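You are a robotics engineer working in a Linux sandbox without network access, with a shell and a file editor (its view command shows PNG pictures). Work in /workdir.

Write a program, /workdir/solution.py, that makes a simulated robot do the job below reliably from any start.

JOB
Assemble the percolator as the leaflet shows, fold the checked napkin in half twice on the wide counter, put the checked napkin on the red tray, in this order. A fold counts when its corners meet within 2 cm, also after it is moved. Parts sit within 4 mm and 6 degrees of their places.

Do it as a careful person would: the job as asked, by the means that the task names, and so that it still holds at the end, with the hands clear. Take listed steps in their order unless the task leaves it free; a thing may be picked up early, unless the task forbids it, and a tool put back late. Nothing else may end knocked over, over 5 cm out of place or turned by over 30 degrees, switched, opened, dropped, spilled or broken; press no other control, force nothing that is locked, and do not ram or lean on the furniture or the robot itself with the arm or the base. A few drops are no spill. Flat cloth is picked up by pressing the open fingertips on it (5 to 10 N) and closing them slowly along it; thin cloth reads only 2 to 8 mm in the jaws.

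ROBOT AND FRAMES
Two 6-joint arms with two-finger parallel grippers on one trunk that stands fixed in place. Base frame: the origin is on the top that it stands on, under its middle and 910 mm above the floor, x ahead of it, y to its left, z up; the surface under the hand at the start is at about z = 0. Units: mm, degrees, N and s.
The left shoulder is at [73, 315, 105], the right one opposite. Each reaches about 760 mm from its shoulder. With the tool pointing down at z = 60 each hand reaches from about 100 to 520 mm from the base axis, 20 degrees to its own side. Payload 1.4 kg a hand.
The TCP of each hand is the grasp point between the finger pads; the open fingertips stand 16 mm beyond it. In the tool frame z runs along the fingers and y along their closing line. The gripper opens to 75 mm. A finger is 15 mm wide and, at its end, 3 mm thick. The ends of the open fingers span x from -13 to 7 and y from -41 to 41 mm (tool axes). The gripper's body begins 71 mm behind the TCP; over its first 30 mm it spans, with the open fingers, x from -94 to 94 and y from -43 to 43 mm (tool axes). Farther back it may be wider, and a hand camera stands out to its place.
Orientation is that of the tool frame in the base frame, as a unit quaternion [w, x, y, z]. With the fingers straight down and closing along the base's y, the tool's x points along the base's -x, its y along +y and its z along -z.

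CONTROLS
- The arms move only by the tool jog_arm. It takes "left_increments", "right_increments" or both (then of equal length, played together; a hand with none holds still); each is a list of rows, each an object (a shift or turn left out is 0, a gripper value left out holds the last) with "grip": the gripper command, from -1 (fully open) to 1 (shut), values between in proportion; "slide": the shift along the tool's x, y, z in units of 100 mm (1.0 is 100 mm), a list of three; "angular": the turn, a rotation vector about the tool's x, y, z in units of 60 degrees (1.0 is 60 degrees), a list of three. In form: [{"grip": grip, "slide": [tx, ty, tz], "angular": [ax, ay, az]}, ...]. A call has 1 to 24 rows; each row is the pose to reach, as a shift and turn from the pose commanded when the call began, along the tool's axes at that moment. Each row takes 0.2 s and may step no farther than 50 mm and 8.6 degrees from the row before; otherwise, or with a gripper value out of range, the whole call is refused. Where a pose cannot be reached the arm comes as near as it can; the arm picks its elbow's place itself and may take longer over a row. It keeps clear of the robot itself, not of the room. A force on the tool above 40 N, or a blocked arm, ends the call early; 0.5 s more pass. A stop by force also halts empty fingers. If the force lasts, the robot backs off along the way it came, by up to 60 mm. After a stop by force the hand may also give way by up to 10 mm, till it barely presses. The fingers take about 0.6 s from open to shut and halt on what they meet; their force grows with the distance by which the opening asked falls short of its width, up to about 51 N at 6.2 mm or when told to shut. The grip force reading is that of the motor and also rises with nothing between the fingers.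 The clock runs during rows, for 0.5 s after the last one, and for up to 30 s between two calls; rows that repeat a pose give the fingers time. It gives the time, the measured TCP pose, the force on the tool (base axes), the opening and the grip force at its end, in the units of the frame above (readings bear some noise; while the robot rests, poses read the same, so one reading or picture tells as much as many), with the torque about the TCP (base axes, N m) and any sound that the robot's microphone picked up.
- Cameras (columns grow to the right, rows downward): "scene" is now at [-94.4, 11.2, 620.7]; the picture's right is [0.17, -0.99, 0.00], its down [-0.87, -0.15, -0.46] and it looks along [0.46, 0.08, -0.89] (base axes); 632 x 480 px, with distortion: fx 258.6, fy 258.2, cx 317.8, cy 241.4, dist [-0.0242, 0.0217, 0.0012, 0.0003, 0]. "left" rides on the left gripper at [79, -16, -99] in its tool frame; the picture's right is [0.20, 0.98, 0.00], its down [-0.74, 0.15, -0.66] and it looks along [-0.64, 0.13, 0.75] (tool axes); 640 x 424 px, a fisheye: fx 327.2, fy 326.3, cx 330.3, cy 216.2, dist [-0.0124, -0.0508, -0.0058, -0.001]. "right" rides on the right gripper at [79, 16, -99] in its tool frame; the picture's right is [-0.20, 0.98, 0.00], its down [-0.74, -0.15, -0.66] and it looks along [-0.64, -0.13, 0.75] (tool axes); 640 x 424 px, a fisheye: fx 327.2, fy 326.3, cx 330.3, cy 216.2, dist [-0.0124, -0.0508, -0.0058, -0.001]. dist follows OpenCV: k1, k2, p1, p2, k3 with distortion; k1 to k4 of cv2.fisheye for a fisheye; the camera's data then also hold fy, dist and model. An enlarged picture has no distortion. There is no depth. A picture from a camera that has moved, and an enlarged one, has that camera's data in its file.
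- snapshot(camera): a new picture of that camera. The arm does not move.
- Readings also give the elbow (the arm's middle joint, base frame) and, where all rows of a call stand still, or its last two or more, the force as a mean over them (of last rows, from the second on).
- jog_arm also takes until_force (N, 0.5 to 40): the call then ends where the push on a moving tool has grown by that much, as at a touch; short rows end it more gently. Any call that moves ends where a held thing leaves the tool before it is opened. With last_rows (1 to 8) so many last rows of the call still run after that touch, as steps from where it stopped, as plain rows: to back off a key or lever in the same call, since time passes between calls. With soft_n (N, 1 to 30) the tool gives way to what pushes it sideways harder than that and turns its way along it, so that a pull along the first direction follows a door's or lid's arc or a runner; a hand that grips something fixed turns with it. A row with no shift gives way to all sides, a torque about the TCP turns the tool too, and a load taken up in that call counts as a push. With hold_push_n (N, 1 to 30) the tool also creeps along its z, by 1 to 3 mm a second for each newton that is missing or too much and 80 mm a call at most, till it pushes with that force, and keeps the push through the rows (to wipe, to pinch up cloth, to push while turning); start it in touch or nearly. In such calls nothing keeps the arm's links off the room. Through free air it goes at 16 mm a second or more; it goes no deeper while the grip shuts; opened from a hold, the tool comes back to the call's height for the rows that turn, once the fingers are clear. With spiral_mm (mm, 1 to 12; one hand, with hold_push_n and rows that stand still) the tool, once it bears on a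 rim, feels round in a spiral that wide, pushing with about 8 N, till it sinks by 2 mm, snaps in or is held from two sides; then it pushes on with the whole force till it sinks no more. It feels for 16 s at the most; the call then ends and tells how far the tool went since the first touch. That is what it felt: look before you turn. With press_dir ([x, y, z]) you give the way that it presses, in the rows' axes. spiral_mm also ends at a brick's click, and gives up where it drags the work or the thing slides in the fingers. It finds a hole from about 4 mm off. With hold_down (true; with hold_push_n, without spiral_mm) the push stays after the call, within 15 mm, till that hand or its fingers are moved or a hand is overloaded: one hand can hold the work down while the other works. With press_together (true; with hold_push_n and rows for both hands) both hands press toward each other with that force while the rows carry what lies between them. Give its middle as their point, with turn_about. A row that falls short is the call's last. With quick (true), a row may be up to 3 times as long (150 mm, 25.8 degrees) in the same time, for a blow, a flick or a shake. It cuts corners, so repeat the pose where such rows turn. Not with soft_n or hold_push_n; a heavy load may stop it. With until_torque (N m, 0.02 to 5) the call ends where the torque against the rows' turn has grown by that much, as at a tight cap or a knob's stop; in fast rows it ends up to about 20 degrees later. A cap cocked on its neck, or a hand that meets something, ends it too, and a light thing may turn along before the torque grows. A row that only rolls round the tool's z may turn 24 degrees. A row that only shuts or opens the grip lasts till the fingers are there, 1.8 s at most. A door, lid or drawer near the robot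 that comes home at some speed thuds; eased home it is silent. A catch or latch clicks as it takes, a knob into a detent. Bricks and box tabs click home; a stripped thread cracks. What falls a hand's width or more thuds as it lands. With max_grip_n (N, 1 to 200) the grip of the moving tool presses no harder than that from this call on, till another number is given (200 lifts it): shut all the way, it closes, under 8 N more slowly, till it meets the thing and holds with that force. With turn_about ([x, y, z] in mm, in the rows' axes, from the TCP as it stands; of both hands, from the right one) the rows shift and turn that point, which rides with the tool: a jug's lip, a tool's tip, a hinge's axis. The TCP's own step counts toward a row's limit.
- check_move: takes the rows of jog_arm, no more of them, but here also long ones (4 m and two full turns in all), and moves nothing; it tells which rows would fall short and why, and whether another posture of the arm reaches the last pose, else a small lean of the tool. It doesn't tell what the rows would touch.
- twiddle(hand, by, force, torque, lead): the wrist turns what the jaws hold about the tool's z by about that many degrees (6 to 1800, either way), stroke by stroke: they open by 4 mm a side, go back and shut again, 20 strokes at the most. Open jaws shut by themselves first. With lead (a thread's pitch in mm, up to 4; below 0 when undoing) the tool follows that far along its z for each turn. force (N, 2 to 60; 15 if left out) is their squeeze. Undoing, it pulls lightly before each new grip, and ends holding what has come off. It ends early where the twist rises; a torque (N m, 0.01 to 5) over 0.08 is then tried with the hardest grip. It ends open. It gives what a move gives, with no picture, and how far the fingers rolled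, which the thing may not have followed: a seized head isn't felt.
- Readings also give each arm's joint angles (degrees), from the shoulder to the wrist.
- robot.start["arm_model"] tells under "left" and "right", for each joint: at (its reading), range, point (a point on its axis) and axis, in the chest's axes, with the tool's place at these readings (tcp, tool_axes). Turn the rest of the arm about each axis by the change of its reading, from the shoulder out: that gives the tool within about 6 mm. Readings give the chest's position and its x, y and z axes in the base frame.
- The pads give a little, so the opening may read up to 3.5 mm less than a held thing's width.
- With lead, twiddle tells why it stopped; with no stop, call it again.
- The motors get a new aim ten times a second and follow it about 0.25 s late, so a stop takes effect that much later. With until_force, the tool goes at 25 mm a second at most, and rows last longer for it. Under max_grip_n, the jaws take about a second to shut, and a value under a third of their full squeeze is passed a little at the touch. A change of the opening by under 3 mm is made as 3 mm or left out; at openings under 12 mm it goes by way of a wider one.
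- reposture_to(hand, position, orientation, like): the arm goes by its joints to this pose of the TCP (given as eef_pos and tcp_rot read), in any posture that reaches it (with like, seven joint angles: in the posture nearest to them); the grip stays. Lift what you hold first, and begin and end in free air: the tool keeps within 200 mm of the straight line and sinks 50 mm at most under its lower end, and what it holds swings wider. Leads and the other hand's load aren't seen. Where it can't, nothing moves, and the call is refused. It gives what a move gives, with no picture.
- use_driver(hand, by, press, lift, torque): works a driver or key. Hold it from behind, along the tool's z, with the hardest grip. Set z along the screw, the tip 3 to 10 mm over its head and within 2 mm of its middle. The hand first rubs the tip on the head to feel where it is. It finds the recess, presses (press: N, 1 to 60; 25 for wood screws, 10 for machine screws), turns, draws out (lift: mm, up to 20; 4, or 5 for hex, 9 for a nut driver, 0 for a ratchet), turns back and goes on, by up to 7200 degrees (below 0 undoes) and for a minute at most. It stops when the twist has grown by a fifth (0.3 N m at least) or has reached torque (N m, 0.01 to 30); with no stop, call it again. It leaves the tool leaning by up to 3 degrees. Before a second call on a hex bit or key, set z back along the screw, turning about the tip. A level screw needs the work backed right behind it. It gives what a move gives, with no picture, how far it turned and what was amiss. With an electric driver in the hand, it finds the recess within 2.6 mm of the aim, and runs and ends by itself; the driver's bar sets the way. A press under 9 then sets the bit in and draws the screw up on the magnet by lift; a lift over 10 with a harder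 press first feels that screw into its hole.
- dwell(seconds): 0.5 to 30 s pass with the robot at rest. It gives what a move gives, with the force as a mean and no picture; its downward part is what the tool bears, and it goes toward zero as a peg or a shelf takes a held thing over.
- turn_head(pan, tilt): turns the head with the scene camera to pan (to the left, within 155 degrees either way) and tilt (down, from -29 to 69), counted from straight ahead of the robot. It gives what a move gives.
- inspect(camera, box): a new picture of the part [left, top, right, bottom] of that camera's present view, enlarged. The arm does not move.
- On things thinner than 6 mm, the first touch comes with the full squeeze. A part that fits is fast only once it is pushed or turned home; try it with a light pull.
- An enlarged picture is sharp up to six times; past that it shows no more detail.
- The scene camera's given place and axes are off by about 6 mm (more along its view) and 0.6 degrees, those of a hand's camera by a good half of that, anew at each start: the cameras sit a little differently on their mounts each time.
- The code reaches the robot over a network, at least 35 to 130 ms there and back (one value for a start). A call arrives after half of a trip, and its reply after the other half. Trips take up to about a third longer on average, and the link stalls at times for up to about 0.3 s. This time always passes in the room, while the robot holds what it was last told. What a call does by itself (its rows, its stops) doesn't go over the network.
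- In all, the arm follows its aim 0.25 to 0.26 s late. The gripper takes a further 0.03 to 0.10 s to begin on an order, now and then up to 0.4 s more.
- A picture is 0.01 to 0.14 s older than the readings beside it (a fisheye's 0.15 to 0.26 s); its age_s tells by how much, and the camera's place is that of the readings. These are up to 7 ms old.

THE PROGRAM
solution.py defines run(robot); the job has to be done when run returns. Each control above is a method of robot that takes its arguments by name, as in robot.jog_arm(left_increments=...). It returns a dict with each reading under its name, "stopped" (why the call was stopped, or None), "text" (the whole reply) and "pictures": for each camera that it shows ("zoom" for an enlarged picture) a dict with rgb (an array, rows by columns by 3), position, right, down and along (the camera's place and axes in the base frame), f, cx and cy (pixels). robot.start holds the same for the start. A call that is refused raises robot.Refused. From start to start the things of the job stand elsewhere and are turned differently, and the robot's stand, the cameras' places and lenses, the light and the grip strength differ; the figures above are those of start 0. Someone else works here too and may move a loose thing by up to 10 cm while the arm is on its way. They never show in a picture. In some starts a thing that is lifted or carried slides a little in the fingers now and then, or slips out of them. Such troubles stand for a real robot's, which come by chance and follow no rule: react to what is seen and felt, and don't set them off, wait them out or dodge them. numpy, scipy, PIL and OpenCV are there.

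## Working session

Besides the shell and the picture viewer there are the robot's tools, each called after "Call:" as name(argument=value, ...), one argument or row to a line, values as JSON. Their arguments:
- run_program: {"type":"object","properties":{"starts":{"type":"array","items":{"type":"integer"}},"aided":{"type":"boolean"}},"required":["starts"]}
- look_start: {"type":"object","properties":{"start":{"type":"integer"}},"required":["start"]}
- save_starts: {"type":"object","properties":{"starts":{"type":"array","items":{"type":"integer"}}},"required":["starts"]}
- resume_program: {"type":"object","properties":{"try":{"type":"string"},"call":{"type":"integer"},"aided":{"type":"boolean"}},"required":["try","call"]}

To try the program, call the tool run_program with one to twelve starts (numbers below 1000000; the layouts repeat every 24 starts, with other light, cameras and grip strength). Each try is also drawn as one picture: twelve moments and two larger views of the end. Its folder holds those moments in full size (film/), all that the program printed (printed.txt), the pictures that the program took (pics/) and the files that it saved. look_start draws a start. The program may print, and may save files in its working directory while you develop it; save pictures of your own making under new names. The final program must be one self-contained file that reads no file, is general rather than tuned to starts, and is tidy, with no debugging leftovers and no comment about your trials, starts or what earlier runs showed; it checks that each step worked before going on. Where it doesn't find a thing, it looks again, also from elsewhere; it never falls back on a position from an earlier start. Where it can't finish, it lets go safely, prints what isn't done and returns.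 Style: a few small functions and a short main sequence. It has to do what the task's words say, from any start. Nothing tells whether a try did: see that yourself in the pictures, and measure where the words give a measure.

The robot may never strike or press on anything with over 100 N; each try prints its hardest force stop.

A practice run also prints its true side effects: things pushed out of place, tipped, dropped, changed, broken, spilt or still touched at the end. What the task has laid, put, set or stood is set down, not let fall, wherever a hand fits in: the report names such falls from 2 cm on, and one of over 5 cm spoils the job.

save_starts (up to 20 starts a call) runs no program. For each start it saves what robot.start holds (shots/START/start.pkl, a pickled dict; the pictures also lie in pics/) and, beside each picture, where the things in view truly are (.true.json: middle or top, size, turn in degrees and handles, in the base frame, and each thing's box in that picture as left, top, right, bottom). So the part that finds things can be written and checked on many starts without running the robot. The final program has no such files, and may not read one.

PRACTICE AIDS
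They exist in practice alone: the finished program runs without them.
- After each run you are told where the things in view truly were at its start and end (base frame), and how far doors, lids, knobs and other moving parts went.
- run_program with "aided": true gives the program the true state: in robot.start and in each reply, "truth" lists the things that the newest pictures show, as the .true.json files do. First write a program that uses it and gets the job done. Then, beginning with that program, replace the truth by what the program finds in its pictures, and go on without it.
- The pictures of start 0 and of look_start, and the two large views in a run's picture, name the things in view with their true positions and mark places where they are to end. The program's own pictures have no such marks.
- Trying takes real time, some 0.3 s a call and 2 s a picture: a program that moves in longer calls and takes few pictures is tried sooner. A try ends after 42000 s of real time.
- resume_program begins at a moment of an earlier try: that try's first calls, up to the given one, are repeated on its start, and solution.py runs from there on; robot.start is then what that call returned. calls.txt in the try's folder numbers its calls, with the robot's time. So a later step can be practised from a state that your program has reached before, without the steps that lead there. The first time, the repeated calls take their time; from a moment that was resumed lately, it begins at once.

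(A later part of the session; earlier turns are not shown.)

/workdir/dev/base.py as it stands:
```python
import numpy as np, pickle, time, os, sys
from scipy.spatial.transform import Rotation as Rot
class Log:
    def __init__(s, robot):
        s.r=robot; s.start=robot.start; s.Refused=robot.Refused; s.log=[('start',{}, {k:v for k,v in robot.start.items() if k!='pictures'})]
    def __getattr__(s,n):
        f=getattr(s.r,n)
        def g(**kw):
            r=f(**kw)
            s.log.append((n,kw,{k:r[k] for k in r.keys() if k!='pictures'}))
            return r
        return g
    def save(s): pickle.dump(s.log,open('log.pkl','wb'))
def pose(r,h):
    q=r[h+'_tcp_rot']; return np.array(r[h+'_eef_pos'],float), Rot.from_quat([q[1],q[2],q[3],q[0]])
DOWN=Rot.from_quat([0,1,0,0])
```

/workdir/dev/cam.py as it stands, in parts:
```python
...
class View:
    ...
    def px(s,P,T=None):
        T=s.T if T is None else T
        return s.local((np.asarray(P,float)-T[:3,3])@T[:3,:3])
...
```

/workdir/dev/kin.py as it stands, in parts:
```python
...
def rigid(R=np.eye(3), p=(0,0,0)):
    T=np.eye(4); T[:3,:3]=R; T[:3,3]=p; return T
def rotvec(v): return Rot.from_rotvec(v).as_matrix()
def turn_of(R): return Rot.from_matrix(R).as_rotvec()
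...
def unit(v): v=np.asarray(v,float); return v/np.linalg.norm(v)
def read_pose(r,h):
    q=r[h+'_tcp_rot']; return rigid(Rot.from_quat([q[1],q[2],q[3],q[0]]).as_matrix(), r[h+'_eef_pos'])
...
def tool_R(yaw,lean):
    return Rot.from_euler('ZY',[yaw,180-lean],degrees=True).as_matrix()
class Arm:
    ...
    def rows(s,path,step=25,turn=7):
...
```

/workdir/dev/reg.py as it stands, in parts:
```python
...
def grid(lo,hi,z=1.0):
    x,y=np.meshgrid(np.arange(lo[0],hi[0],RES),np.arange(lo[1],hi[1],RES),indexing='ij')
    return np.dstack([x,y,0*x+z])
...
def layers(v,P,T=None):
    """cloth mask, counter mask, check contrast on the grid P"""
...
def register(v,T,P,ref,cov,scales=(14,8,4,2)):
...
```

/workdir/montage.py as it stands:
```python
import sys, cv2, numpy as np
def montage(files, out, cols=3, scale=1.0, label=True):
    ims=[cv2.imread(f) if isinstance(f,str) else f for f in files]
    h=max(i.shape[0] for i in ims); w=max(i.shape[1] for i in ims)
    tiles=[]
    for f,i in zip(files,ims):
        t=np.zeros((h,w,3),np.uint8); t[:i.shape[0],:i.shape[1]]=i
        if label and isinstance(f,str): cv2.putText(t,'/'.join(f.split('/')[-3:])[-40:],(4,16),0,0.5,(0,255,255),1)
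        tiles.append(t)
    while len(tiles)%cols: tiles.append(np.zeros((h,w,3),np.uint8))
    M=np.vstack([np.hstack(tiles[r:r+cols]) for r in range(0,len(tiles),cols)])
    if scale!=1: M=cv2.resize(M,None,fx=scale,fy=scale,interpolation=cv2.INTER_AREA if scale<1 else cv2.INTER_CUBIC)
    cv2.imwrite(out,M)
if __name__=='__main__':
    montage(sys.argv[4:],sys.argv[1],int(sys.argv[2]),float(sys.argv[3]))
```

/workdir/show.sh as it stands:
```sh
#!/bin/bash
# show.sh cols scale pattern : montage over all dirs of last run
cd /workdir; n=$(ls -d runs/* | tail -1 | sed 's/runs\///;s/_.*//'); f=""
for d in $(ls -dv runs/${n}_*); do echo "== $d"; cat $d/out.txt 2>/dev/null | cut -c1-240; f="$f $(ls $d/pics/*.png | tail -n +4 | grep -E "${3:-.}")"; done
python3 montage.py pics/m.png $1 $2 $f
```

```bash
cd /workdir
cat > dev/lib.py <<'E'
import os
from reg import *
def say(*a):
    with np.printoptions(precision=1,suppress=True,linewidth=200), open('out.txt','a') as f: print(*a,file=f)
def variant(): return int(os.getcwd().split('start')[-1].split('_')[0])//24
def deg(v): return np.degrees(np.arctan2(v[1],v[0]))
def dirv(a): return np.array([np.cos(np.radians(a)),np.sin(np.radians(a)),0])
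def gap(A,B): return np.r_[B[:3,3]-A[:3,3],turn_of(B[:3,:3]@A[:3,:3].T)]
def nudge(T,d): return rigid(rotvec(d[3:])@T[:3,:3],T[:3,3]+d[:3])
def shift(T,d): return rigid(T[:3,:3],T[:3,3]+d)
TIP=np.array([-3,0,16.])
def tips(p,yaw,pitch=0,tilt=0):
    R=tool_R(yaw,pitch)@rotvec([np.radians(tilt),0,0]); return rigid(R,np.asarray(p,float)-R@TIP)
class Hand(Kin):
    def __init__(s,rig,h):
        Kin.__init__(s,rig.robot.start,h); s.rig=rig; s.h=h; s.off=np.zeros(6); s.cov=np.diag(np.radians([1.5,2,2,4,3,4])**2); s.bias=np.zeros(3)
    @property
    def read(s): return read_pose(s.rig.r,s.h)
    @property
    def q(s): return s.ik(s.read,np.radians(s.rig.r[s.h+'_joint angles'])[J])[0]
    @property
    def T(s): return shift(s.fk(s.q+s.off),s.bias)
    @property
    def tip(s): T=s.T; return T[:3,3]+T[:3,:3]@TIP
    @property
    def width(s): return s.rig.r[s.h+'_width']
    def az(s,p): return deg(np.asarray(p)[:2]-s.base)
    def solve(s,T):
        a=s.az(T[:3,3]); q,m=s.ik(shift(T,-s.bias),np.radians([a,25,80,70,90,0])); q=q-s.off
        return q,(m if m==-99 else np.degrees(min((q-s.lim[:,0]).min(),(s.lim[:,1]-q).min())))
    def aim(s,T): return s.fk(s.solve(T)[0])
    def reach(s,p,yaw,pitch=0,margin=3):
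        a=dirv(s.az(p)+90)
        for lean in range(0,80,2):
            R=rotvec(-a*np.radians(lean))@tool_R(yaw,pitch); T=rigid(R,np.asarray(p,float)-R@TIP)
            if s.solve(T)[1]>margin: return T
        say('unreachable',s.h,p,yaw,pitch); return tips(p,yaw,pitch)
    def look(s,box=None):
        r=s.rig.robot.snapshot(camera=s.h) if box is None else s.rig.robot.inspect(camera=s.h,box=box)
        v=View(r['pictures'][s.h if box is None else 'zoom']); v.T=s.T@inv(s.read)@v.T; return v
    def cam_jac(s,C):
        F,Jm,_=s.fk(s.q+s.off,True); Jm[:3]+=np.cross(Jm[3:].T,C[:3,3]-F[:3,3]).T; return Jm
    def cam_cov(s,C):
        Jm=s.cam_jac(C); return Jm@s.cov@Jm.T+NOISE
    def learn(s,C,C1):
        want=C1@inv(C)@s.T; Jm=s.cam_jac(C); K=s.cov@Jm.T@np.linalg.inv(s.cam_cov(C))
        e=gap(C,C1); e[:3]+=s.bias
        s.off=s.off+K@e; s.cov=s.cov-K@Jm@s.cov+np.eye(6)*np.radians(0.15)**2
        s.bias=want[:3,3]-s.fk(s.q+s.off)[:3,3]
    def calibrate(s,P,ref):
        v=s.look(); T,H,cc,n=register(v,v.T,P,ref,s.cam_cov(v.T))
        say('cal',s.h,gap(v.T,T)*[1,1,1,57,57,57],round(cc,2),n)
        if cc>0.75: s.learn(v.T,T)
        return cc>0.75
NOISE=np.diag([3,3,3,.005,.005,.005])**2
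class Rig:
    def __init__(s,robot):
        s.robot=robot; s.r=robot.start; s.L=Hand(s,'left'); s.R=Hand(s,'right')
    def jog(s,rows,**kw):
        s.r=s.robot.jog_arm(**{a.h+'_increments':r for a,r in rows.items()},**kw)
        notes=[l[:110] for l in s.r['text'].split('\n') if 'reach' in l or 'leant' in l]
        if s.r['stopped'] or notes: say('STOP',s.r['stopped'],notes)
        return s.r
    def go(s,paths,step=25,turn=7,grip=None,**kw):
        paths={a:[a.aim(T) for T in (p if isinstance(p,list) else [p])] for a,p in paths.items()}
        A={a:a.read for a in paths}; B=dict(A); rows=[]
        for i in range(len(next(iter(paths.values())))):
            D={a:gap(A[a],paths[a][i]) for a in paths}
            n=int(max(max(np.linalg.norm(d[:3])/step,np.degrees(np.linalg.norm(d[3:]))/turn) for d in D.values()))+1
            rows+=[{a:nudge(A[a],D[a]*(j+1)/n) for a in paths} for j in range(n)]; A=rows[-1]
        for i in range(0,len(rows),24):
            out={a:[] for a in paths}
            for row in rows[i:i+24]:
                for a in paths:
                    E=inv(B[a])@row[a]; d={'slide':(E[:3,3]/100).tolist(),'angular':(np.degrees(turn_of(E[:3,:3]))/60).tolist()}
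                    if grip is not None: d['grip']=gcmd(grip)
                    out[a].append(d)
            B=row
            if s.jog(out,**kw)['stopped']: break
        return s.r
    def settle(s,goal,tol=1.5,n=2,**kw):
        s.go(goal,**kw)
        for i in range(n):
            far={a:T for a,T in goal.items() if np.linalg.norm(gap(a.T,T)*[1,1,1,100,100,100])>tol}
            if far: s.go(far)
    def jaws(s,arms,widths,**kw): return s.jog({a:[{'grip':gcmd(w)} for w in widths] for a in arms},**kw)
    def raise_(s,arms,dz,**kw): return s.go({a:a.reach(a.tip+[0,0,dz],deg(a.T[:3,1])-90,0) for a in arms},**kw)
    def park(s): s.go({a:tips([340,a.base[1],375],0,70) for a in (s.L,s.R)},step=45,turn=8)
    def scene(s,pts,pad=12):
        uv=View(s.robot.start['pictures']['scene']).px(pts); lo=np.maximum(uv.min(0)-pad,0); hi=uv.max(0)+pad
        r=s.robot.inspect(camera='scene',box=[int(lo[0]),int(lo[1]),int(hi[0]),int(hi[1])]); v=View(r['pictures']['zoom']); v.r=r; return v
def gcmd(w): return float(1-2*w/75)
def nap(r):
    t=[t for t in r.get('truth',[]) if t['name']=='checked napkin']
    return np.array(t[0]['own_corners']) if t else None
def pinch(G,arms,w,force=7,step=4):
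    G.jaws(arms,[w]*6,hold_push_n=force); t0=[a.tip for a in arms]
    G.jaws(arms,list(np.arange(w-step,12,-step))+[0,0,0],hold_push_n=force)
    say('pinch',[a.width for a in arms],*t0,'moved',*[a.tip-t for a,t in zip(arms,t0)])
E
cat > solution.py <<'E'
import sys; sys.path.insert(0,'/workdir/dev')
from base import Log
from lib import *
def run(robot):
    robot=Log(robot); G=Rig(robot); L,R=G.L,G.R; C=nap(robot.start); c=C.mean(0)
    G.raise_([L],80); G.park()
    box=np.r_[C+[30,30,0],C-[30,30,0]]
    P=grid(C.min(0)-50,C.max(0)+50); ref=layers(G.scene(box),P)
    G.go({R:R.reach(c+[-30,-40,150],0,10)},step=40); R.calibrate(P,ref)
    for i,(w,tilt,force,step) in enumerate([(30,0,7,4),(20,0,7,4),(30,3,7,4),(30,0,4,4),(30,0,7,20),(50,0,7,4),(50,3,7,4),(75,0,7,4)]):
        p=c+[(-50,20)[i%2],-60+i//2*30,0]
        G.go({R:tips(p+[0,0,40],0,0,tilt)},grip=w)
        if i==0: R.calibrate(P,ref)
        G.settle({R:tips(p+[0,0,8],0,0,tilt)}); say('--',w,tilt,force,step,R.tip-p,np.degrees(np.arcsin(R.T[2,1])).round(1))
        pinch(G,[R],w,force,step)
        C1=nap(robot.inspect(camera='right',box=[200,60,440,260])); T=R.T
        G.go({R:shift(T,[0,0,45])},step=12); say('lifted',R.width,R.tip[2].round(),None if C1 is None else (C1-C)[:,:2].ravel()); robot.snapshot(camera='right')
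        G.go({R:shift(T,[0,0,3])},step=12); G.jaws([R],[15,w]); G.go({R:shift(T,[0,0,40])}); C=nap(robot.snapshot(camera='right'))
    robot.save()
E
```

```text
(no output)
```

Call:
run_program(
  starts=[4],
  aided=true,
)

```text
start 4: the program ran to its end; ended at 116 s after 106 calls; force stops 0; side effects: none; picture: runs/013_start4/film.png
truly, at the start (base frame, mm): percolator middle [410.0, 139.0, 58.0], turned -155.0 degrees; pump stem middle [406.0, 322.0, 56.0], turned -88.0 degrees; coil spring middle [348.0, 385.0, 12.0], turned -88.0 degrees; coffee strainer middle [408.0, 449.0, 22.0], turned -88.0 degrees; spreader disc middle [276.0, 445.0, 10.0], turned -88.0 degrees; percolator lid middle [288.0, 321.0, 24.0], turned -88.0 degrees; checked napkin middle [375.0, -202.0, 0.0], its own corners [[186.0, -38.0, 1.0], [214.0, -380.0, 1.0], [555.0, -359.0, 1.0], [527.0, -17.0, 1.0]], 100% lying open; wide counter top [400.0, 20.0, 0.0], turned -90.0 degrees; red tray top [344.0, 381.0, 4.0], turned -88.0 degrees; red tray middle [344.0, 381.0, 6.0], turned -88.0 degrees; microwave door middle [481.0, -543.0, 144.0], turned to 0.0 degrees (shut 0.0, open 100.0); orange t-shirt middle [195.0, 744.0, 2.0], its own corners (two of the hem, then the upper outer ends) [[362.0, 975.0, 2.0], [29.0, 975.0, 2.0], [-57.0, 629.0, 3.0], [447.0, 629.0, 3.0]], the middle of its top edge [195.0, 541.0, 2.0], 100% lying open; microwave time dial middle [236.0, -518.0, 149.0], turned to 0.0 degrees (shut 0.0, open 330.0); microwave stop button middle [258.0, -527.0, 47.0], slid to -0.0 (shut 0.0, open 2.0); microwave start button middle [214.0, -527.0, 47.0], slid to -0.0 (shut 0.0, open 2.0); microwave turntable middle [472.0, -713.0, 49.0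], turned to 0.0 degrees (shut 0.0, open 90.0)
truly, at the end (base frame, mm): percolator middle [410.0, 139.0, 58.0], turned -155.0 degrees; pump stem middle [406.0, 322.0, 56.0], turned -88.0 degrees; coil spring middle [348.0, 385.0, 12.0], turned -88.0 degrees; coffee strainer middle [408.0, 449.0, 22.0], turned -88.0 degrees; spreader disc middle [276.0, 445.0, 10.0], turned -88.0 degrees; percolator lid middle [288.0, 321.0, 24.0], turned -88.0 degrees; checked napkin middle [371.0, -200.0, 4.0], its own corners [[179.0, -93.0, 1.0], [220.0, -348.0, 1.0], [552.0, -325.0, 1.0], [484.0, -35.0, 1.0]], 79% lying open; wide counter top [400.0, 20.0, 0.0], turned -90.0 degrees; red tray top [344.0, 381.0, 4.0], turned -88.0 degrees; microwave stop button middle [258.0, -527.0, 47.0], slid to -0.0 (shut 0.0, open 2.0); microwave time dial middle [236.0, -518.0, 149.0], turned to 0.0 degrees (shut 0.0, open 330.0); microwave start button middle [214.0, -527.0, 47.0], slid to -0.0 (shut 0.0, open 2.0); microwave door middle [481.0, -543.0, 144.0], turned to 0.0 degrees (shut 0.0, open 100.0); red tray middle [344.0, 381.0, 6.0], turned -88.0 degrees
truly, parts that move: microwave door turns from 0 (shut) to 100 (open) degrees: 0 at the start, 0 to 0 on the way, 0 at the end; microwave time dial turns from 0 (shut) to 330 (open) degrees: 0 at the start, 0 to 0 on the way, 0 at the end; microwave stop button slides from 0 (shut) to 2 (open) mm: -0 at the start, -0 to -0 on the way, -0 at the end; microwave start button slides from 0 (shut) to 2 (open) mm: -0 at the start, -0 to -0 on the way, -0 at the end; microwave turntable turns from 0 (shut) to 90 (open) degrees: 0 at the start, 0 to 0 on the way, 0 at the end; toaster cancel button slides from 0 (shut) to 2 (open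) mm: -0 at the start, -0 to -0 on the way, -0 at the end
```

```bash
cd /workdir; ./show.sh 6 0.5
```

```text
== runs/013_start4
cal right [ 0.7  9.5 -3.2  1.6 -7.9  3.3] 0.99 19461
cal right [-7.4  0.  -4.   0.2  1.4  0. ] 0.98 20338
-- 30 0 7 4 [-0.5 -1.   7.4] 0.0
pinch [0.0] [ 319.8 -259.6    1.6] moved [-0.3 -1.6  0. ]
STOP stopped in row 4 (right hand): the held thing left the tool; the commanded pose is now the measured one []
lifted 0.0 22.0 [ 0. -4.  1.  5. -2. -1. -3. -1.]
-- 20 0 7 4 [-0.4 -0.2  7.2] -0.0
pinch [0.0] [ 389.7 -259.4    5. ] moved [-0.1 -0.3  0. ]
lifted 0.0 31.0 [ 1.  0.  2. -2. -1. -1. -1. -2.]
-- 30 3 7 4 [-0.2 -0.1  8.4] -3.1
pinch [0.0] [ 320.4 -229.1    2.9] moved [ 0.2  1.8 -0.8]
lifted 0.0 33.0 [ -8. -17.   6. -17.   5.  -3.  -7.  -4.]
-- 30 0 4 4 [-0.2 -0.2  7. ] 0.2
pinch [0.0] [ 389.5 -228.7    5.4] moved [-0.3 -0.5  0. ]
STOP stopped in row 4 (right hand): the held thing left the tool; the commanded pose is now the measured one []
lifted 0.0 27.0 [ 0.  1.  4.  1. -4.  0. -1. -3.]
-- 30 0 7 20 [-1.4  0.1  6.6] -0.1
pinch [0.0] [ 321.1 -198.1    2.5] moved [-0.1 -0.4 -0.1]
lifted 0.0 33.0 [ 0.  1. -4.  6. -1. -1.  0.  1.]
-- 50 0 7 4 [-1.6 -0.5  6.4] 0.0
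pinch [1.8] [ 390.8 -198.1    5.6] moved [-0.7 -1.   0.1]
lifted 1.8 30.0 [  9.  -5.   5.   9.  -6.  13.  -7. -15.]
-- 50 3 7 4 [-0.8 -0.1  8.6] -3.1
pinch [0.0] [ 320.9 -168.4    4.8] moved [ 0.3  4.7 -1.6]
lifted 0.0 32.0 [ -3. -25.   0.   0.   2.  -3. -10.  -1.]
-- 75 0 7 4 [-1.  -0.8  5.9] -0.1
pinch [2.2] [ 390.1 -169.4    6.3] moved [-1.  -0.9 -0.2]
lifted 2.2 30.0 [ 11.   2.   7.  22.  -5.  24. -37.  -2.]
```

View /workdir/pics/m.png

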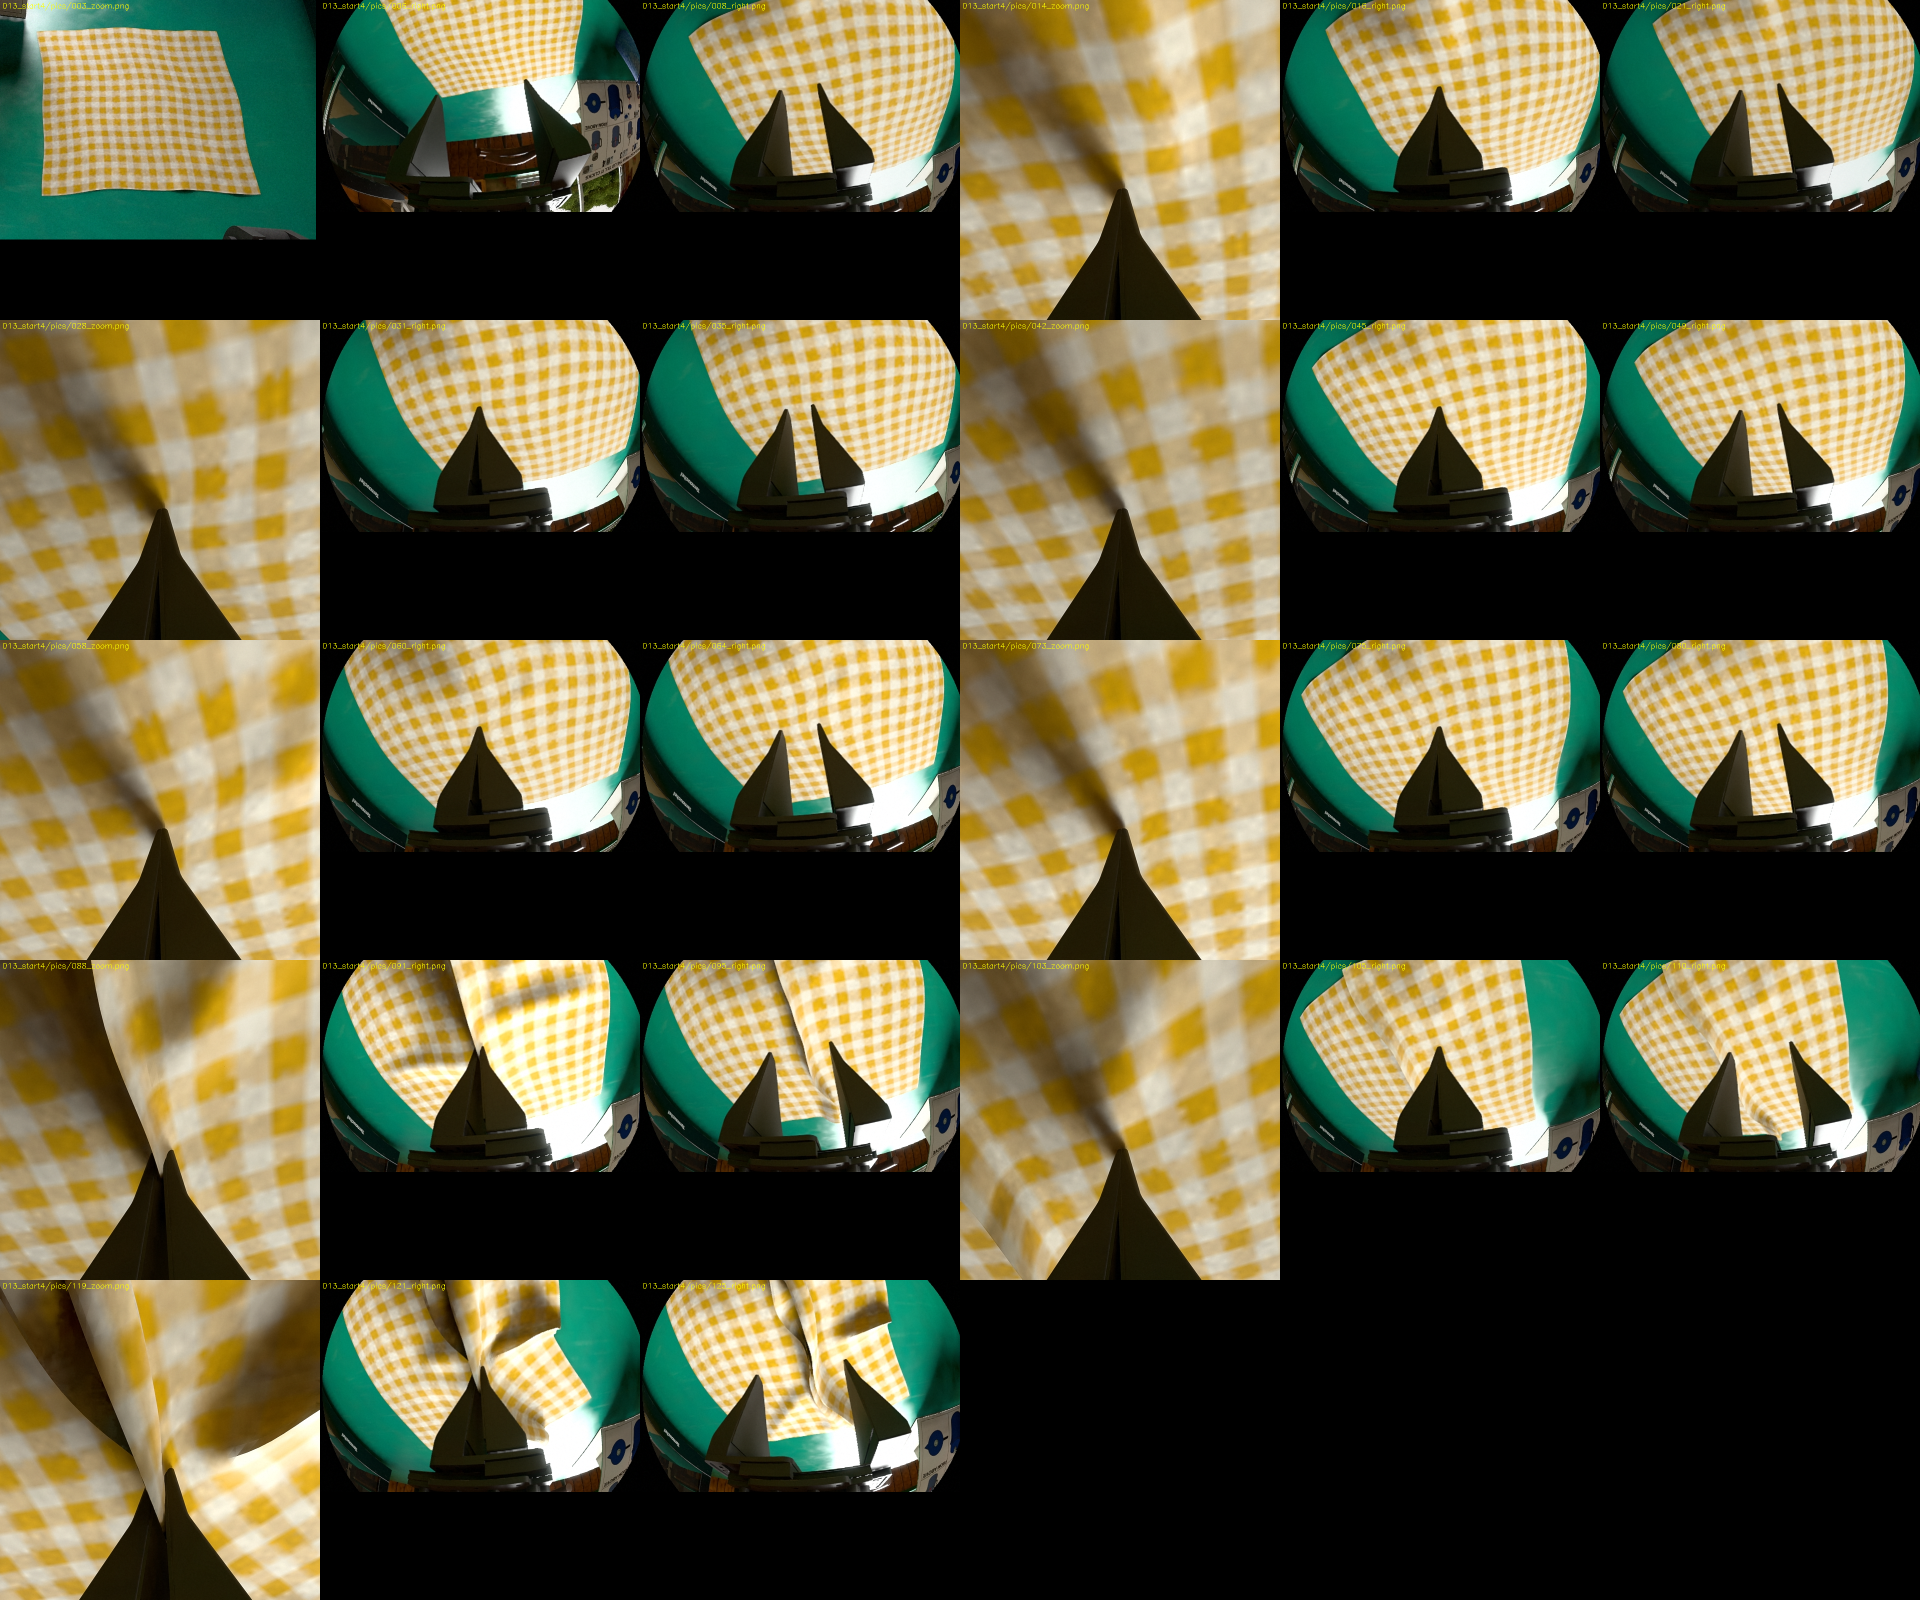

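```bash
cd /workdir
cat > solution.py <<'E'
import sys; sys.path.insert(0,'/workdir/dev')
from base import Log
from lib import *
def run(robot):
    robot=Log(robot); G=Rig(robot); L,R=G.L,G.R; C=nap(robot.start); c=C.mean(0); V=variant()
    box=np.array([[120,40,0],[120,-440,0],[580,-440,0],[580,40,0]])
    def shot(tag):
        v=G.scene(box); C=nap(v.r); say(tag,None if C is None else C.astype(int).tolist(),L.width,R.width); return v,C
    G.raise_([L],80); G.park()
    P=grid(C.min(0)-50,C.max(0)+50); ref=layers(shot('start')[0],P)
    u=unit(C[3]-C[0]+C[2]-C[1]); v=np.array([-u[1],u[0],0]); a=deg(u)
    inset=(45,80)[V%2]; w=60
    side={L:1,R:-1}; p={h:c+v*side[h]*(171-inset) for h in side}; yaw={h:a-90*side[h] for h in side}
    G.go({L:L.reach([300,60,300],-40,30)},step=40)
    G.go({h:h.reach(p[h]+[0,0,120],yaw[h]) for h in side},step=40,grip=w)
    for h in side: h.calibrate(P,ref)
    G.go({h:tips(p[h]+[0,0,35],yaw[h]) for h in side})
    for h in side: h.calibrate(P,ref); say(np.degrees(h.off),h.bias)
    G.settle({h:tips(p[h]+[0,0,8],yaw[h]) for h in side})
    pinch(G,[L,R],w); shot('pinched')
    def carry(arms,way,**kw): G.go({h:[h.reach(p[h]*[1,1,0]+d,yaw[h]) for d in way] for h in arms},**kw)
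    up=np.array([0,0,1.])
    carry(side,[up*z for z in (50,100,140,175)],step=15); shot('up'); L.look()
    carry(side,[u*x+up*z for x,z in ((60,175),(50,135),(10,125),(-60,65),(-130,12))],step=15); shot('down')
    G.jaws(side,[20,35,50]); G.raise_(side,70); G.go({L:L.reach([300,60,300],-40,30)},step=40); G.park()
    z,C=shot('fold1'); ref=layers(z,P)
    m=C.mean(0)-u*85; p={R:m}; yaw={R:a}; w=75
    G.go({R:R.reach(m+[0,0,40],a)},step=40,grip=w); R.calibrate(P,ref)
    G.settle({R:tips(m+[0,0,10],a)}); pinch(G,[R],w); R.look()
    carry([R],[up*z for z in (50,100,140,175)],step=15); shot('up')
    carry([R],[v*-x+up*z for x,z in ((60,175),(50,135),(10,125),(-60,65),(-130,12))],step=15); shot('down')
    G.jaws([R],[20,35,50]); G.raise_([R],70); G.park(); shot('fold2')
    robot.save()
E
```

```text
(no output)
```

Call:
run_program(
  starts=[4,28],
  aided=true,
)

```text
start 4: the program ran to its end; ended at 98 s after 42 calls; force stops 0; side effects: none; picture: runs/014_start4/film.png
truly, at the start (base frame, mm): percolator middle [410.0, 139.0, 58.0], turned -155.0 degrees; pump stem middle [406.0, 322.0, 56.0], turned -88.0 degrees; coil spring middle [348.0, 385.0, 12.0], turned -88.0 degrees; coffee strainer middle [408.0, 449.0, 22.0], turned -88.0 degrees; spreader disc middle [276.0, 445.0, 10.0], turned -88.0 degrees; percolator lid middle [288.0, 321.0, 24.0], turned -88.0 degrees; checked napkin middle [375.0, -202.0, 0.0], its own corners [[186.0, -38.0, 1.0], [214.0, -380.0, 1.0], [555.0, -359.0, 1.0], [527.0, -17.0, 1.0]], 100% lying open; wide counter top [400.0, 20.0, 0.0], turned -90.0 degrees; red tray top [344.0, 381.0, 4.0], turned -88.0 degrees; red tray middle [344.0, 381.0, 6.0], turned -88.0 degrees; microwave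 door middle [481.0, -543.0, 144.0], turned to 0.0 degrees (shut 0.0, open 100.0); orange t-shirt middle [195.0, 744.0, 2.0], its own corners (two of the hem, then the upper outer ends) [[362.0, 975.0, 2.0], [29.0, 975.0, 2.0], [-57.0, 629.0, 3.0], [447.0, 629.0, 3.0]], the middle of its top edge [195.0, 541.0, 2.0], 100% lying open; microwave time dial middle [236.0, -518.0, 149.0], turned to 0.0 degrees (shut 0.0, open 330.0); microwave stop button middle [258.0, -527.0, 47.0], slid to -0.0 (shut 0.0, open 2.0); microwave start button middle [214.0, -527.0, 47.0], slid to -0.0 (shut 0.0, open 2.0); microwave turntable middle [472.0, -713.0, 49.0], turned to 0.0 degrees (shut 0.0, open 90.0)
truly, at the end (base frame, mm): percolator middle [410.0, 139.0, 58.0], turned -155.0 degrees; pump stem middle [406.0, 322.0, 56.0], turned -88.0 degrees; coil spring middle [348.0, 385.0, 12.0], turned -88.0 degrees; coffee strainer middle [408.0, 449.0, 22.0], turned -88.0 degrees; spreader disc middle [276.0, 445.0, 10.0], turned -88.0 degrees; percolator lid middle [288.0, 321.0, 24.0], turned -88.0 degrees; checked napkin middle [295.0, -147.0, 7.0], its own corners [[360.0, -242.0, 1.0], [334.0, -240.0, 1.0], [358.0, -238.0, 18.0], [355.0, -221.0, 1.0]], 27% lying open; wide counter top [400.0, 20.0, 0.0], turned -90.0 degrees; red tray top [344.0, 381.0, 4.0], turned -88.0 degrees; microwave time dial middle [236.0, -518.0, 149.0], turned to 0.0 degrees (shut 0.0, open 330.0); microwave door middle [481.0, -543.0, 144.0], turned to 0.0 degrees (shut 0.0, open 100.0); red tray middle [344.0, 381.0, 6.0], turned -88.0 degrees; microwave stop button middle [258.0, -527.0, 47.0], slid to -0.0 (shut 0.0, open 2.0); microwave start button middle [214.0, -527.0, 47.0], slid to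 -0.0 (shut 0.0, open 2.0); glass dish middle [425.0, -728.0, 296.0], turned 180.0 degrees
truly, parts that move: microwave door turns from 0 (shut) to 100 (open) degrees: 0 at the start, 0 to 0 on the way, 0 at the end; microwave time dial turns from 0 (shut) to 330 (open) degrees: 0 at the start, 0 to 0 on the way, 0 at the end; microwave stop button slides from 0 (shut) to 2 (open) mm: -0 at the start, -0 to -0 on the way, -0 at the end; microwave start button slides from 0 (shut) to 2 (open) mm: -0 at the start, -0 to -0 on the way, -0 at the end; microwave turntable turns from 0 (shut) to 90 (open) degrees: 0 at the start, 0 to 0 on the way, 0 at the end; toaster cancel button slides from 0 (shut) to 2 (open) mm: -0 at the start, -0 to -0 on the way, -0 at the end; toaster browning dial turns from 0 (shut) to 250 (open) degrees: 100 at the start, 100 to 100 on the way, 100 at the end; toaster lever slides from 0 (shut) to 76 (open) mm: -0 at the start, -0 to -0 on the way, -0 at the end

start 28: the program ran to its end; ended at 67 s after 43 calls; force stops 0; side effects: none; picture: runs/014_start28/film.png
truly, at the start (base frame, mm): percolator middle [410.0, 139.0, 58.0], turned -155.0 degrees; pump stem middle [406.0, 322.0, 56.0], turned -88.0 degrees; coil spring middle [348.0, 385.0, 12.0], turned -88.0 degrees; coffee strainer middle [408.0, 449.0, 22.0], turned -88.0 degrees; spreader disc middle [276.0, 445.0, 10.0], turned -88.0 degrees; percolator lid middle [288.0, 321.0, 24.0], turned -88.0 degrees; checked napkin middle [375.0, -202.0, 0.0], its own corners [[186.0, -38.0, 1.0], [214.0, -380.0, 1.0], [555.0, -359.0, 1.0], [527.0, -17.0, 1.0]], 100% lying open; wide counter top [400.0, 20.0, 0.0], turned -90.0 degrees; red tray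 top [344.0, 381.0, 4.0], turned -88.0 degrees; red tray middle [344.0, 381.0, 6.0], turned -88.0 degrees; microwave door middle [481.0, -543.0, 144.0], turned to 0.0 degrees (shut 0.0, open 100.0); orange t-shirt middle [195.0, 744.0, 2.0], its own corners (two of the hem, then the upper outer ends) [[362.0, 975.0, 2.0], [29.0, 975.0, 2.0], [-57.0, 629.0, 3.0], [447.0, 629.0, 3.0]], the middle of its top edge [195.0, 541.0, 2.0], 100% lying open; microwave time dial middle [236.0, -518.0, 149.0], turned to 0.0 degrees (shut 0.0, open 330.0); microwave stop button middle [258.0, -527.0, 47.0], slid to -0.0 (shut 0.0, open 2.0); microwave start button middle [214.0, -527.0, 47.0], slid to -0.0 (shut 0.0, open 2.0); microwave turntable middle [472.0, -713.0, 49.0], turned to 0.0 degrees (shut 0.0, open 90.0)
truly, at the end (base frame, mm): percolator middle [410.0, 139.0, 58.0], turned -155.0 degrees; pump stem middle [406.0, 322.0, 56.0], turned -88.0 degrees; coil spring middle [348.0, 385.0, 12.0], turned -88.0 degrees; coffee strainer middle [408.0, 449.0, 22.0], turned -88.0 degrees; spreader disc middle [276.0, 445.0, 10.0], turned -88.0 degrees; percolator lid middle [288.0, 321.0, 24.0], turned -88.0 degrees; checked napkin middle [340.0, -153.0, 11.0], its own corners [[211.0, -188.0, 1.0], [232.0, -213.0, 1.0], [379.0, -320.0, 1.0], [369.0, -100.0, 1.0]], 41% lying open; wide counter top [400.0, 20.0, 0.0], turned -90.0 degrees; red tray top [344.0, 381.0, 4.0], turned -88.0 degrees; microwave time dial middle [236.0, -518.0, 149.0], turned to 0.0 degrees (shut 0.0, open 330.0); microwave door middle [481.0, -543.0, 144.0], turned to 0.0 degrees (shut 0.0, open 100.0); red tray middle [344.0, 381.0, 6.0], turned -88.0 degrees; microwave stop button middle [258.0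, -527.0, 47.0], slid to -0.0 (shut 0.0, open 2.0); microwave start button middle [214.0, -527.0, 47.0], slid to -0.0 (shut 0.0, open 2.0)
truly, parts that move: microwave door turns from 0 (shut) to 100 (open) degrees: 0 at the start, 0 to 0 on the way, 0 at the end; microwave time dial turns from 0 (shut) to 330 (open) degrees: 0 at the start, 0 to 0 on the way, 0 at the end; microwave stop button slides from 0 (shut) to 2 (open) mm: -0 at the start, -0 to -0 on the way, -0 at the end; microwave start button slides from 0 (shut) to 2 (open) mm: -0 at the start, -0 to -0 on the way, -0 at the end; microwave turntable turns from 0 (shut) to 90 (open) degrees: 0 at the start, 0 to 0 on the way, 0 at the end; toaster cancel button slides from 0 (shut) to 2 (open) mm: -0 at the start, -0 to -0 on the way, -0 at the end
```

```bash
cd /workdir; ./show.sh 5 0.55 zoom
```

```text
== runs/014_start4
start [[186, -38, 1], [214, -380, 1], [555, -359, 1], [527, -17, 1]] 75.0 75.0
cal left [-8.2 11.7  1.5 -1.5  2.7  6.1] 0.98 24534
cal right [-3.6 11.2  0.7  0.6 -6.9  3. ] 0.98 22903
cal left [-0.9  1.2 -0.7 -0.3 -0.4  0.1] 0.9 14824
[-1.8 -1.7  1.8  0.2 -1.7  5.1] [-1.9  3.8 -1.8]
cal right [-0.3  0.8 -1.8  0.  -0.2  0.4] 0.91 17882
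[ 2.1 -5.1  5.2 -6.9 -0.3 -1. ] [-2.6  0.8 -2.8]
pinch [1.8, 1.9] [356.3 -63.4   9.2] [ 377.9 -323.7    1.4] moved [-2.7 -0.9 -1.2] [-2.9 -2.2 -0.3]
pinched [[212, -39, 1], [243, -381, 1], [540, -359, 1], [503, -17, 1]] 1.8 1.9
up [[322, -65, 1], [372, -379, 29], [419, -391, 3], [415, -48, 1]] 1.8 1.8
down [[362, -29, 1], [379, -372, 1], [418, -373, 1], [390, -32, 1]] 1.8 1.8
fold1 [[363, -29, 1], [379, -372, 1], [418, -373, 1], [391, -32, 1]] 49.8 49.8
cal right [ 9.3  5.4  1.   0.1 -0.2  0. ] 0.97 13373
pinch [2.2] [ 302.3 -206.9    1.1] moved [-0.8 -0.  -0.2]
up [[359, -220, 5], [347, -210, 10], [343, -243, 17], [362, -220, 10]] 49.8 2.2
down [[359, -242, 2], [334, -240, 1], [362, -237, 15], [355, -221, 2]] 49.8 2.2
fold2 [[360, -242, 1], [334, -240, 1], [358, -238, 18], [355, -221, 1]] 49.8 50.2
== runs/014_start28
start [[186, -38, 1], [214, -380, 1], [555, -359, 1], [527, -17, 1]] 75.0 75.0
cal left [-25.9   6.2  -1.8  -2.6   3.3   5.8] 0.99 24428
cal right [-15.6   9.3  -3.3   2.   -6.1   3.1] 0.99 21841
cal left [-2.   0.5 -1.9 -0.1  0.  -0.3] 0.97 13531
[ 0.3 -2.8  4.1 -1.2 -2.   7.1] [-6.2  7.3 -4.7]
cal right [-1.   0.1 -2.4  0.1 -0.2  0.4] 0.97 17667
[ 2.1 -7.   7.7 -6.9 -1.1 -1.1] [-3.9  0.2 -3.1]
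pinch [0.0, 0.0] [339.6 -72.    4.8] [ 375.  -288.7    1.6] moved [ 2.4 -1.7 -0.1] [-2.5 -2.9 -0.8]
pinched [[224, -34, 1], [241, -377, 1], [577, -364, 1], [556, -21, 1]] 0.0 0.0
up [[230, -33, 1], [240, -376, 1], [580, -368, 1], [564, -26, 1]] 0.0 0.0
STOP None ['right hand out of reach, approached as far as the arm can: row 18 (row 18: the arm would meet the other arm; s']
down [[230, -33, 1], [240, -376, 1], [580, -368, 1], [564, -26, 1]] 0.0 0.0
fold1 [[230, -33, 1], [240, -376, 1], [580, -368, 1], [564, -26, 1]] 49.9 49.9
cal right [ 6.2 -5.5  1.8 -0.5 -1.5 -0.2] 0.99 19599
pinch [2.0] [ 317.4 -205.6    6.1] moved [-0.5  1.  -0.1]
up [[263, -228, 17], [291, -218, 5], [426, -337, 1], [392, -76, 1]] 49.9 2.0
down [[214, -186, 1], [240, -209, 1], [376, -316, 1], [369, -100, 1]] 49.9 2.0
fold2 [[211, -188, 1], [232, -213, 1], [379, -320, 1], [369, -100, 1]] 49.9 49.9
```

View /workdir/pics/m.png

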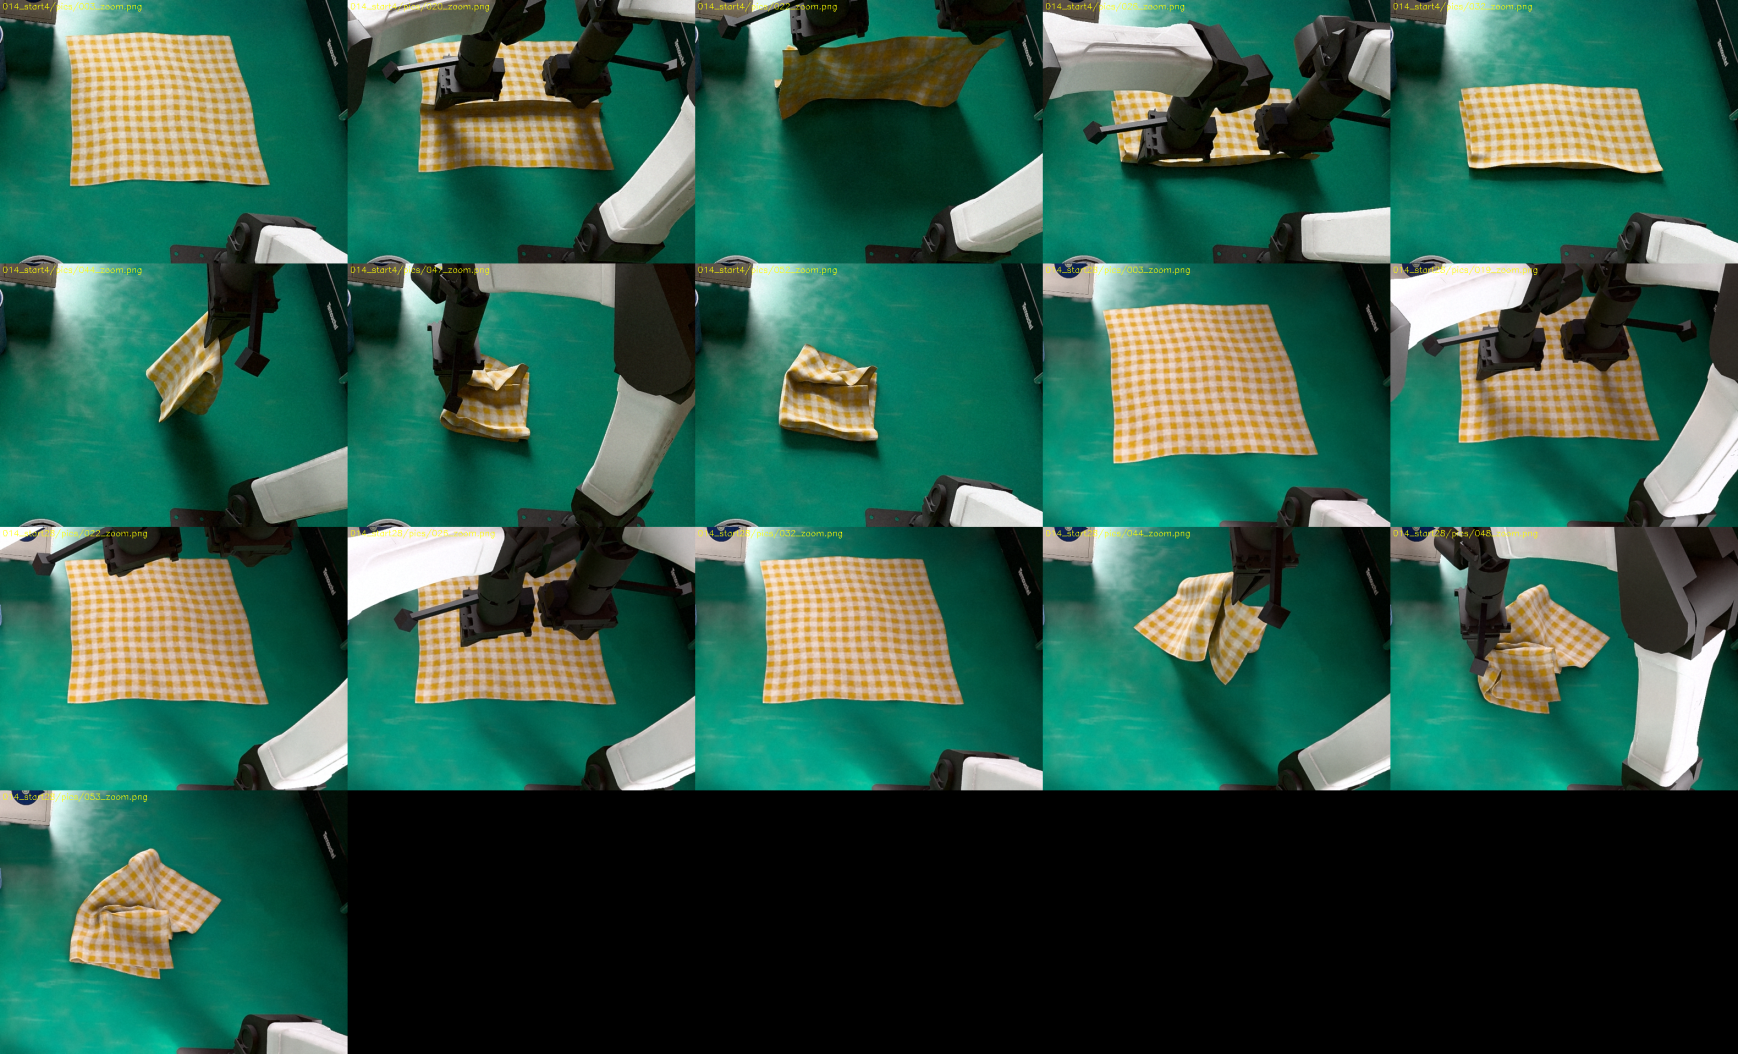

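```bash
cd /workdir
cat > solution.py <<'E'
import sys; sys.path.insert(0,'/workdir/dev')
from base import Log
from lib import *
def run(robot):
    robot=Log(robot); G=Rig(robot); L,R=G.L,G.R; C=nap(robot.start); c=C.mean(0); V=variant()
    box=np.array([[100,40,0],[100,-440,0],[580,-440,0],[580,40,0]])
    def shot(tag):
        v=G.scene(box); C=nap(v.r); say(tag,None if C is None else C[:,:2].astype(int).tolist()); return v,C
    def corners(): return nap(robot.snapshot(camera='right'))
    G.raise_([L],80); G.park()
    P=grid((80,-460),(620,60)); ref=layers(shot('start')[0],P)
    G.go({R:R.reach(c+[-30,-40,120],0,0)},step=40); R.calibrate(P,ref)
    G.go({R:tips(c+[0,0,35],0)}); R.calibrate(P,ref)
    G.settle({R:tips(c+[0,0,8],0)}); G.jaws([R],[75]*6,hold_push_n=4); T=R.T; say('touch',R.tip)
    G.go({R:tips(R.tip+[-45,0,0],22)},step=8,turn=3,hold_push_n=4); say('dragged',R.tip,deg(R.T[:3,1])-90)
    G.raise_([R],60); G.park(); z,C=shot('dragged'); ref=layers(z,P)
    first=True
    for w,tilt,force,pitch in [(75,0,7,0),(75,1,7,0),(75,-1,7,0),(75,1,10,0),(75,-1,10,0),(75,2,10,0),(75,-2,10,0),(75,0,10,20),(55,0,10,0),(55,1,10,0),(55,-1,10,0)]:
        u=unit(C[3]-C[0]+C[2]-C[1]); v=np.array([-u[1],u[0],0]); a=deg(u)
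        p=(C[1]+C[2])/2+v*45; yaw=a+90
        if first: G.go({R:R.reach(p+[0,0,120],yaw)},step=40)
        G.go({R:tips(p+[0,0,30],yaw,pitch,tilt)},grip=w)
        if first: R.calibrate(P,ref); first=False
        G.settle({R:tips(p+[0,0,8],yaw,pitch,tilt)})
        G.jaws([R],[w]*6,hold_push_n=force); t0=R.tip; lev=np.degrees(np.arcsin(R.T[2,1]))
        G.jaws([R],list(np.arange(w-4,12,-4))+[0,0,0],hold_push_n=force); wd=R.width; t1=R.tip; lev1=np.degrees(np.arcsin(R.T[2,1]))
        C1=corners()
        G.jaws([R],list(np.arange(15,w+1,5))+[w],hold_push_n=force); G.raise_([R],30); C2=corners()
        say(w,tilt,force,pitch,'| width',wd,'level',np.array([lev,lev1]),'z',t0[2].round(1),'slid',np.array([(t1-t0)@u,(t1-t0)@v]),'corners',(C1-C)@u,'after',(C2-C)@u); C=C2
    G.park(); shot('end')
    robot.save()
E
```

```text
(no output)
```

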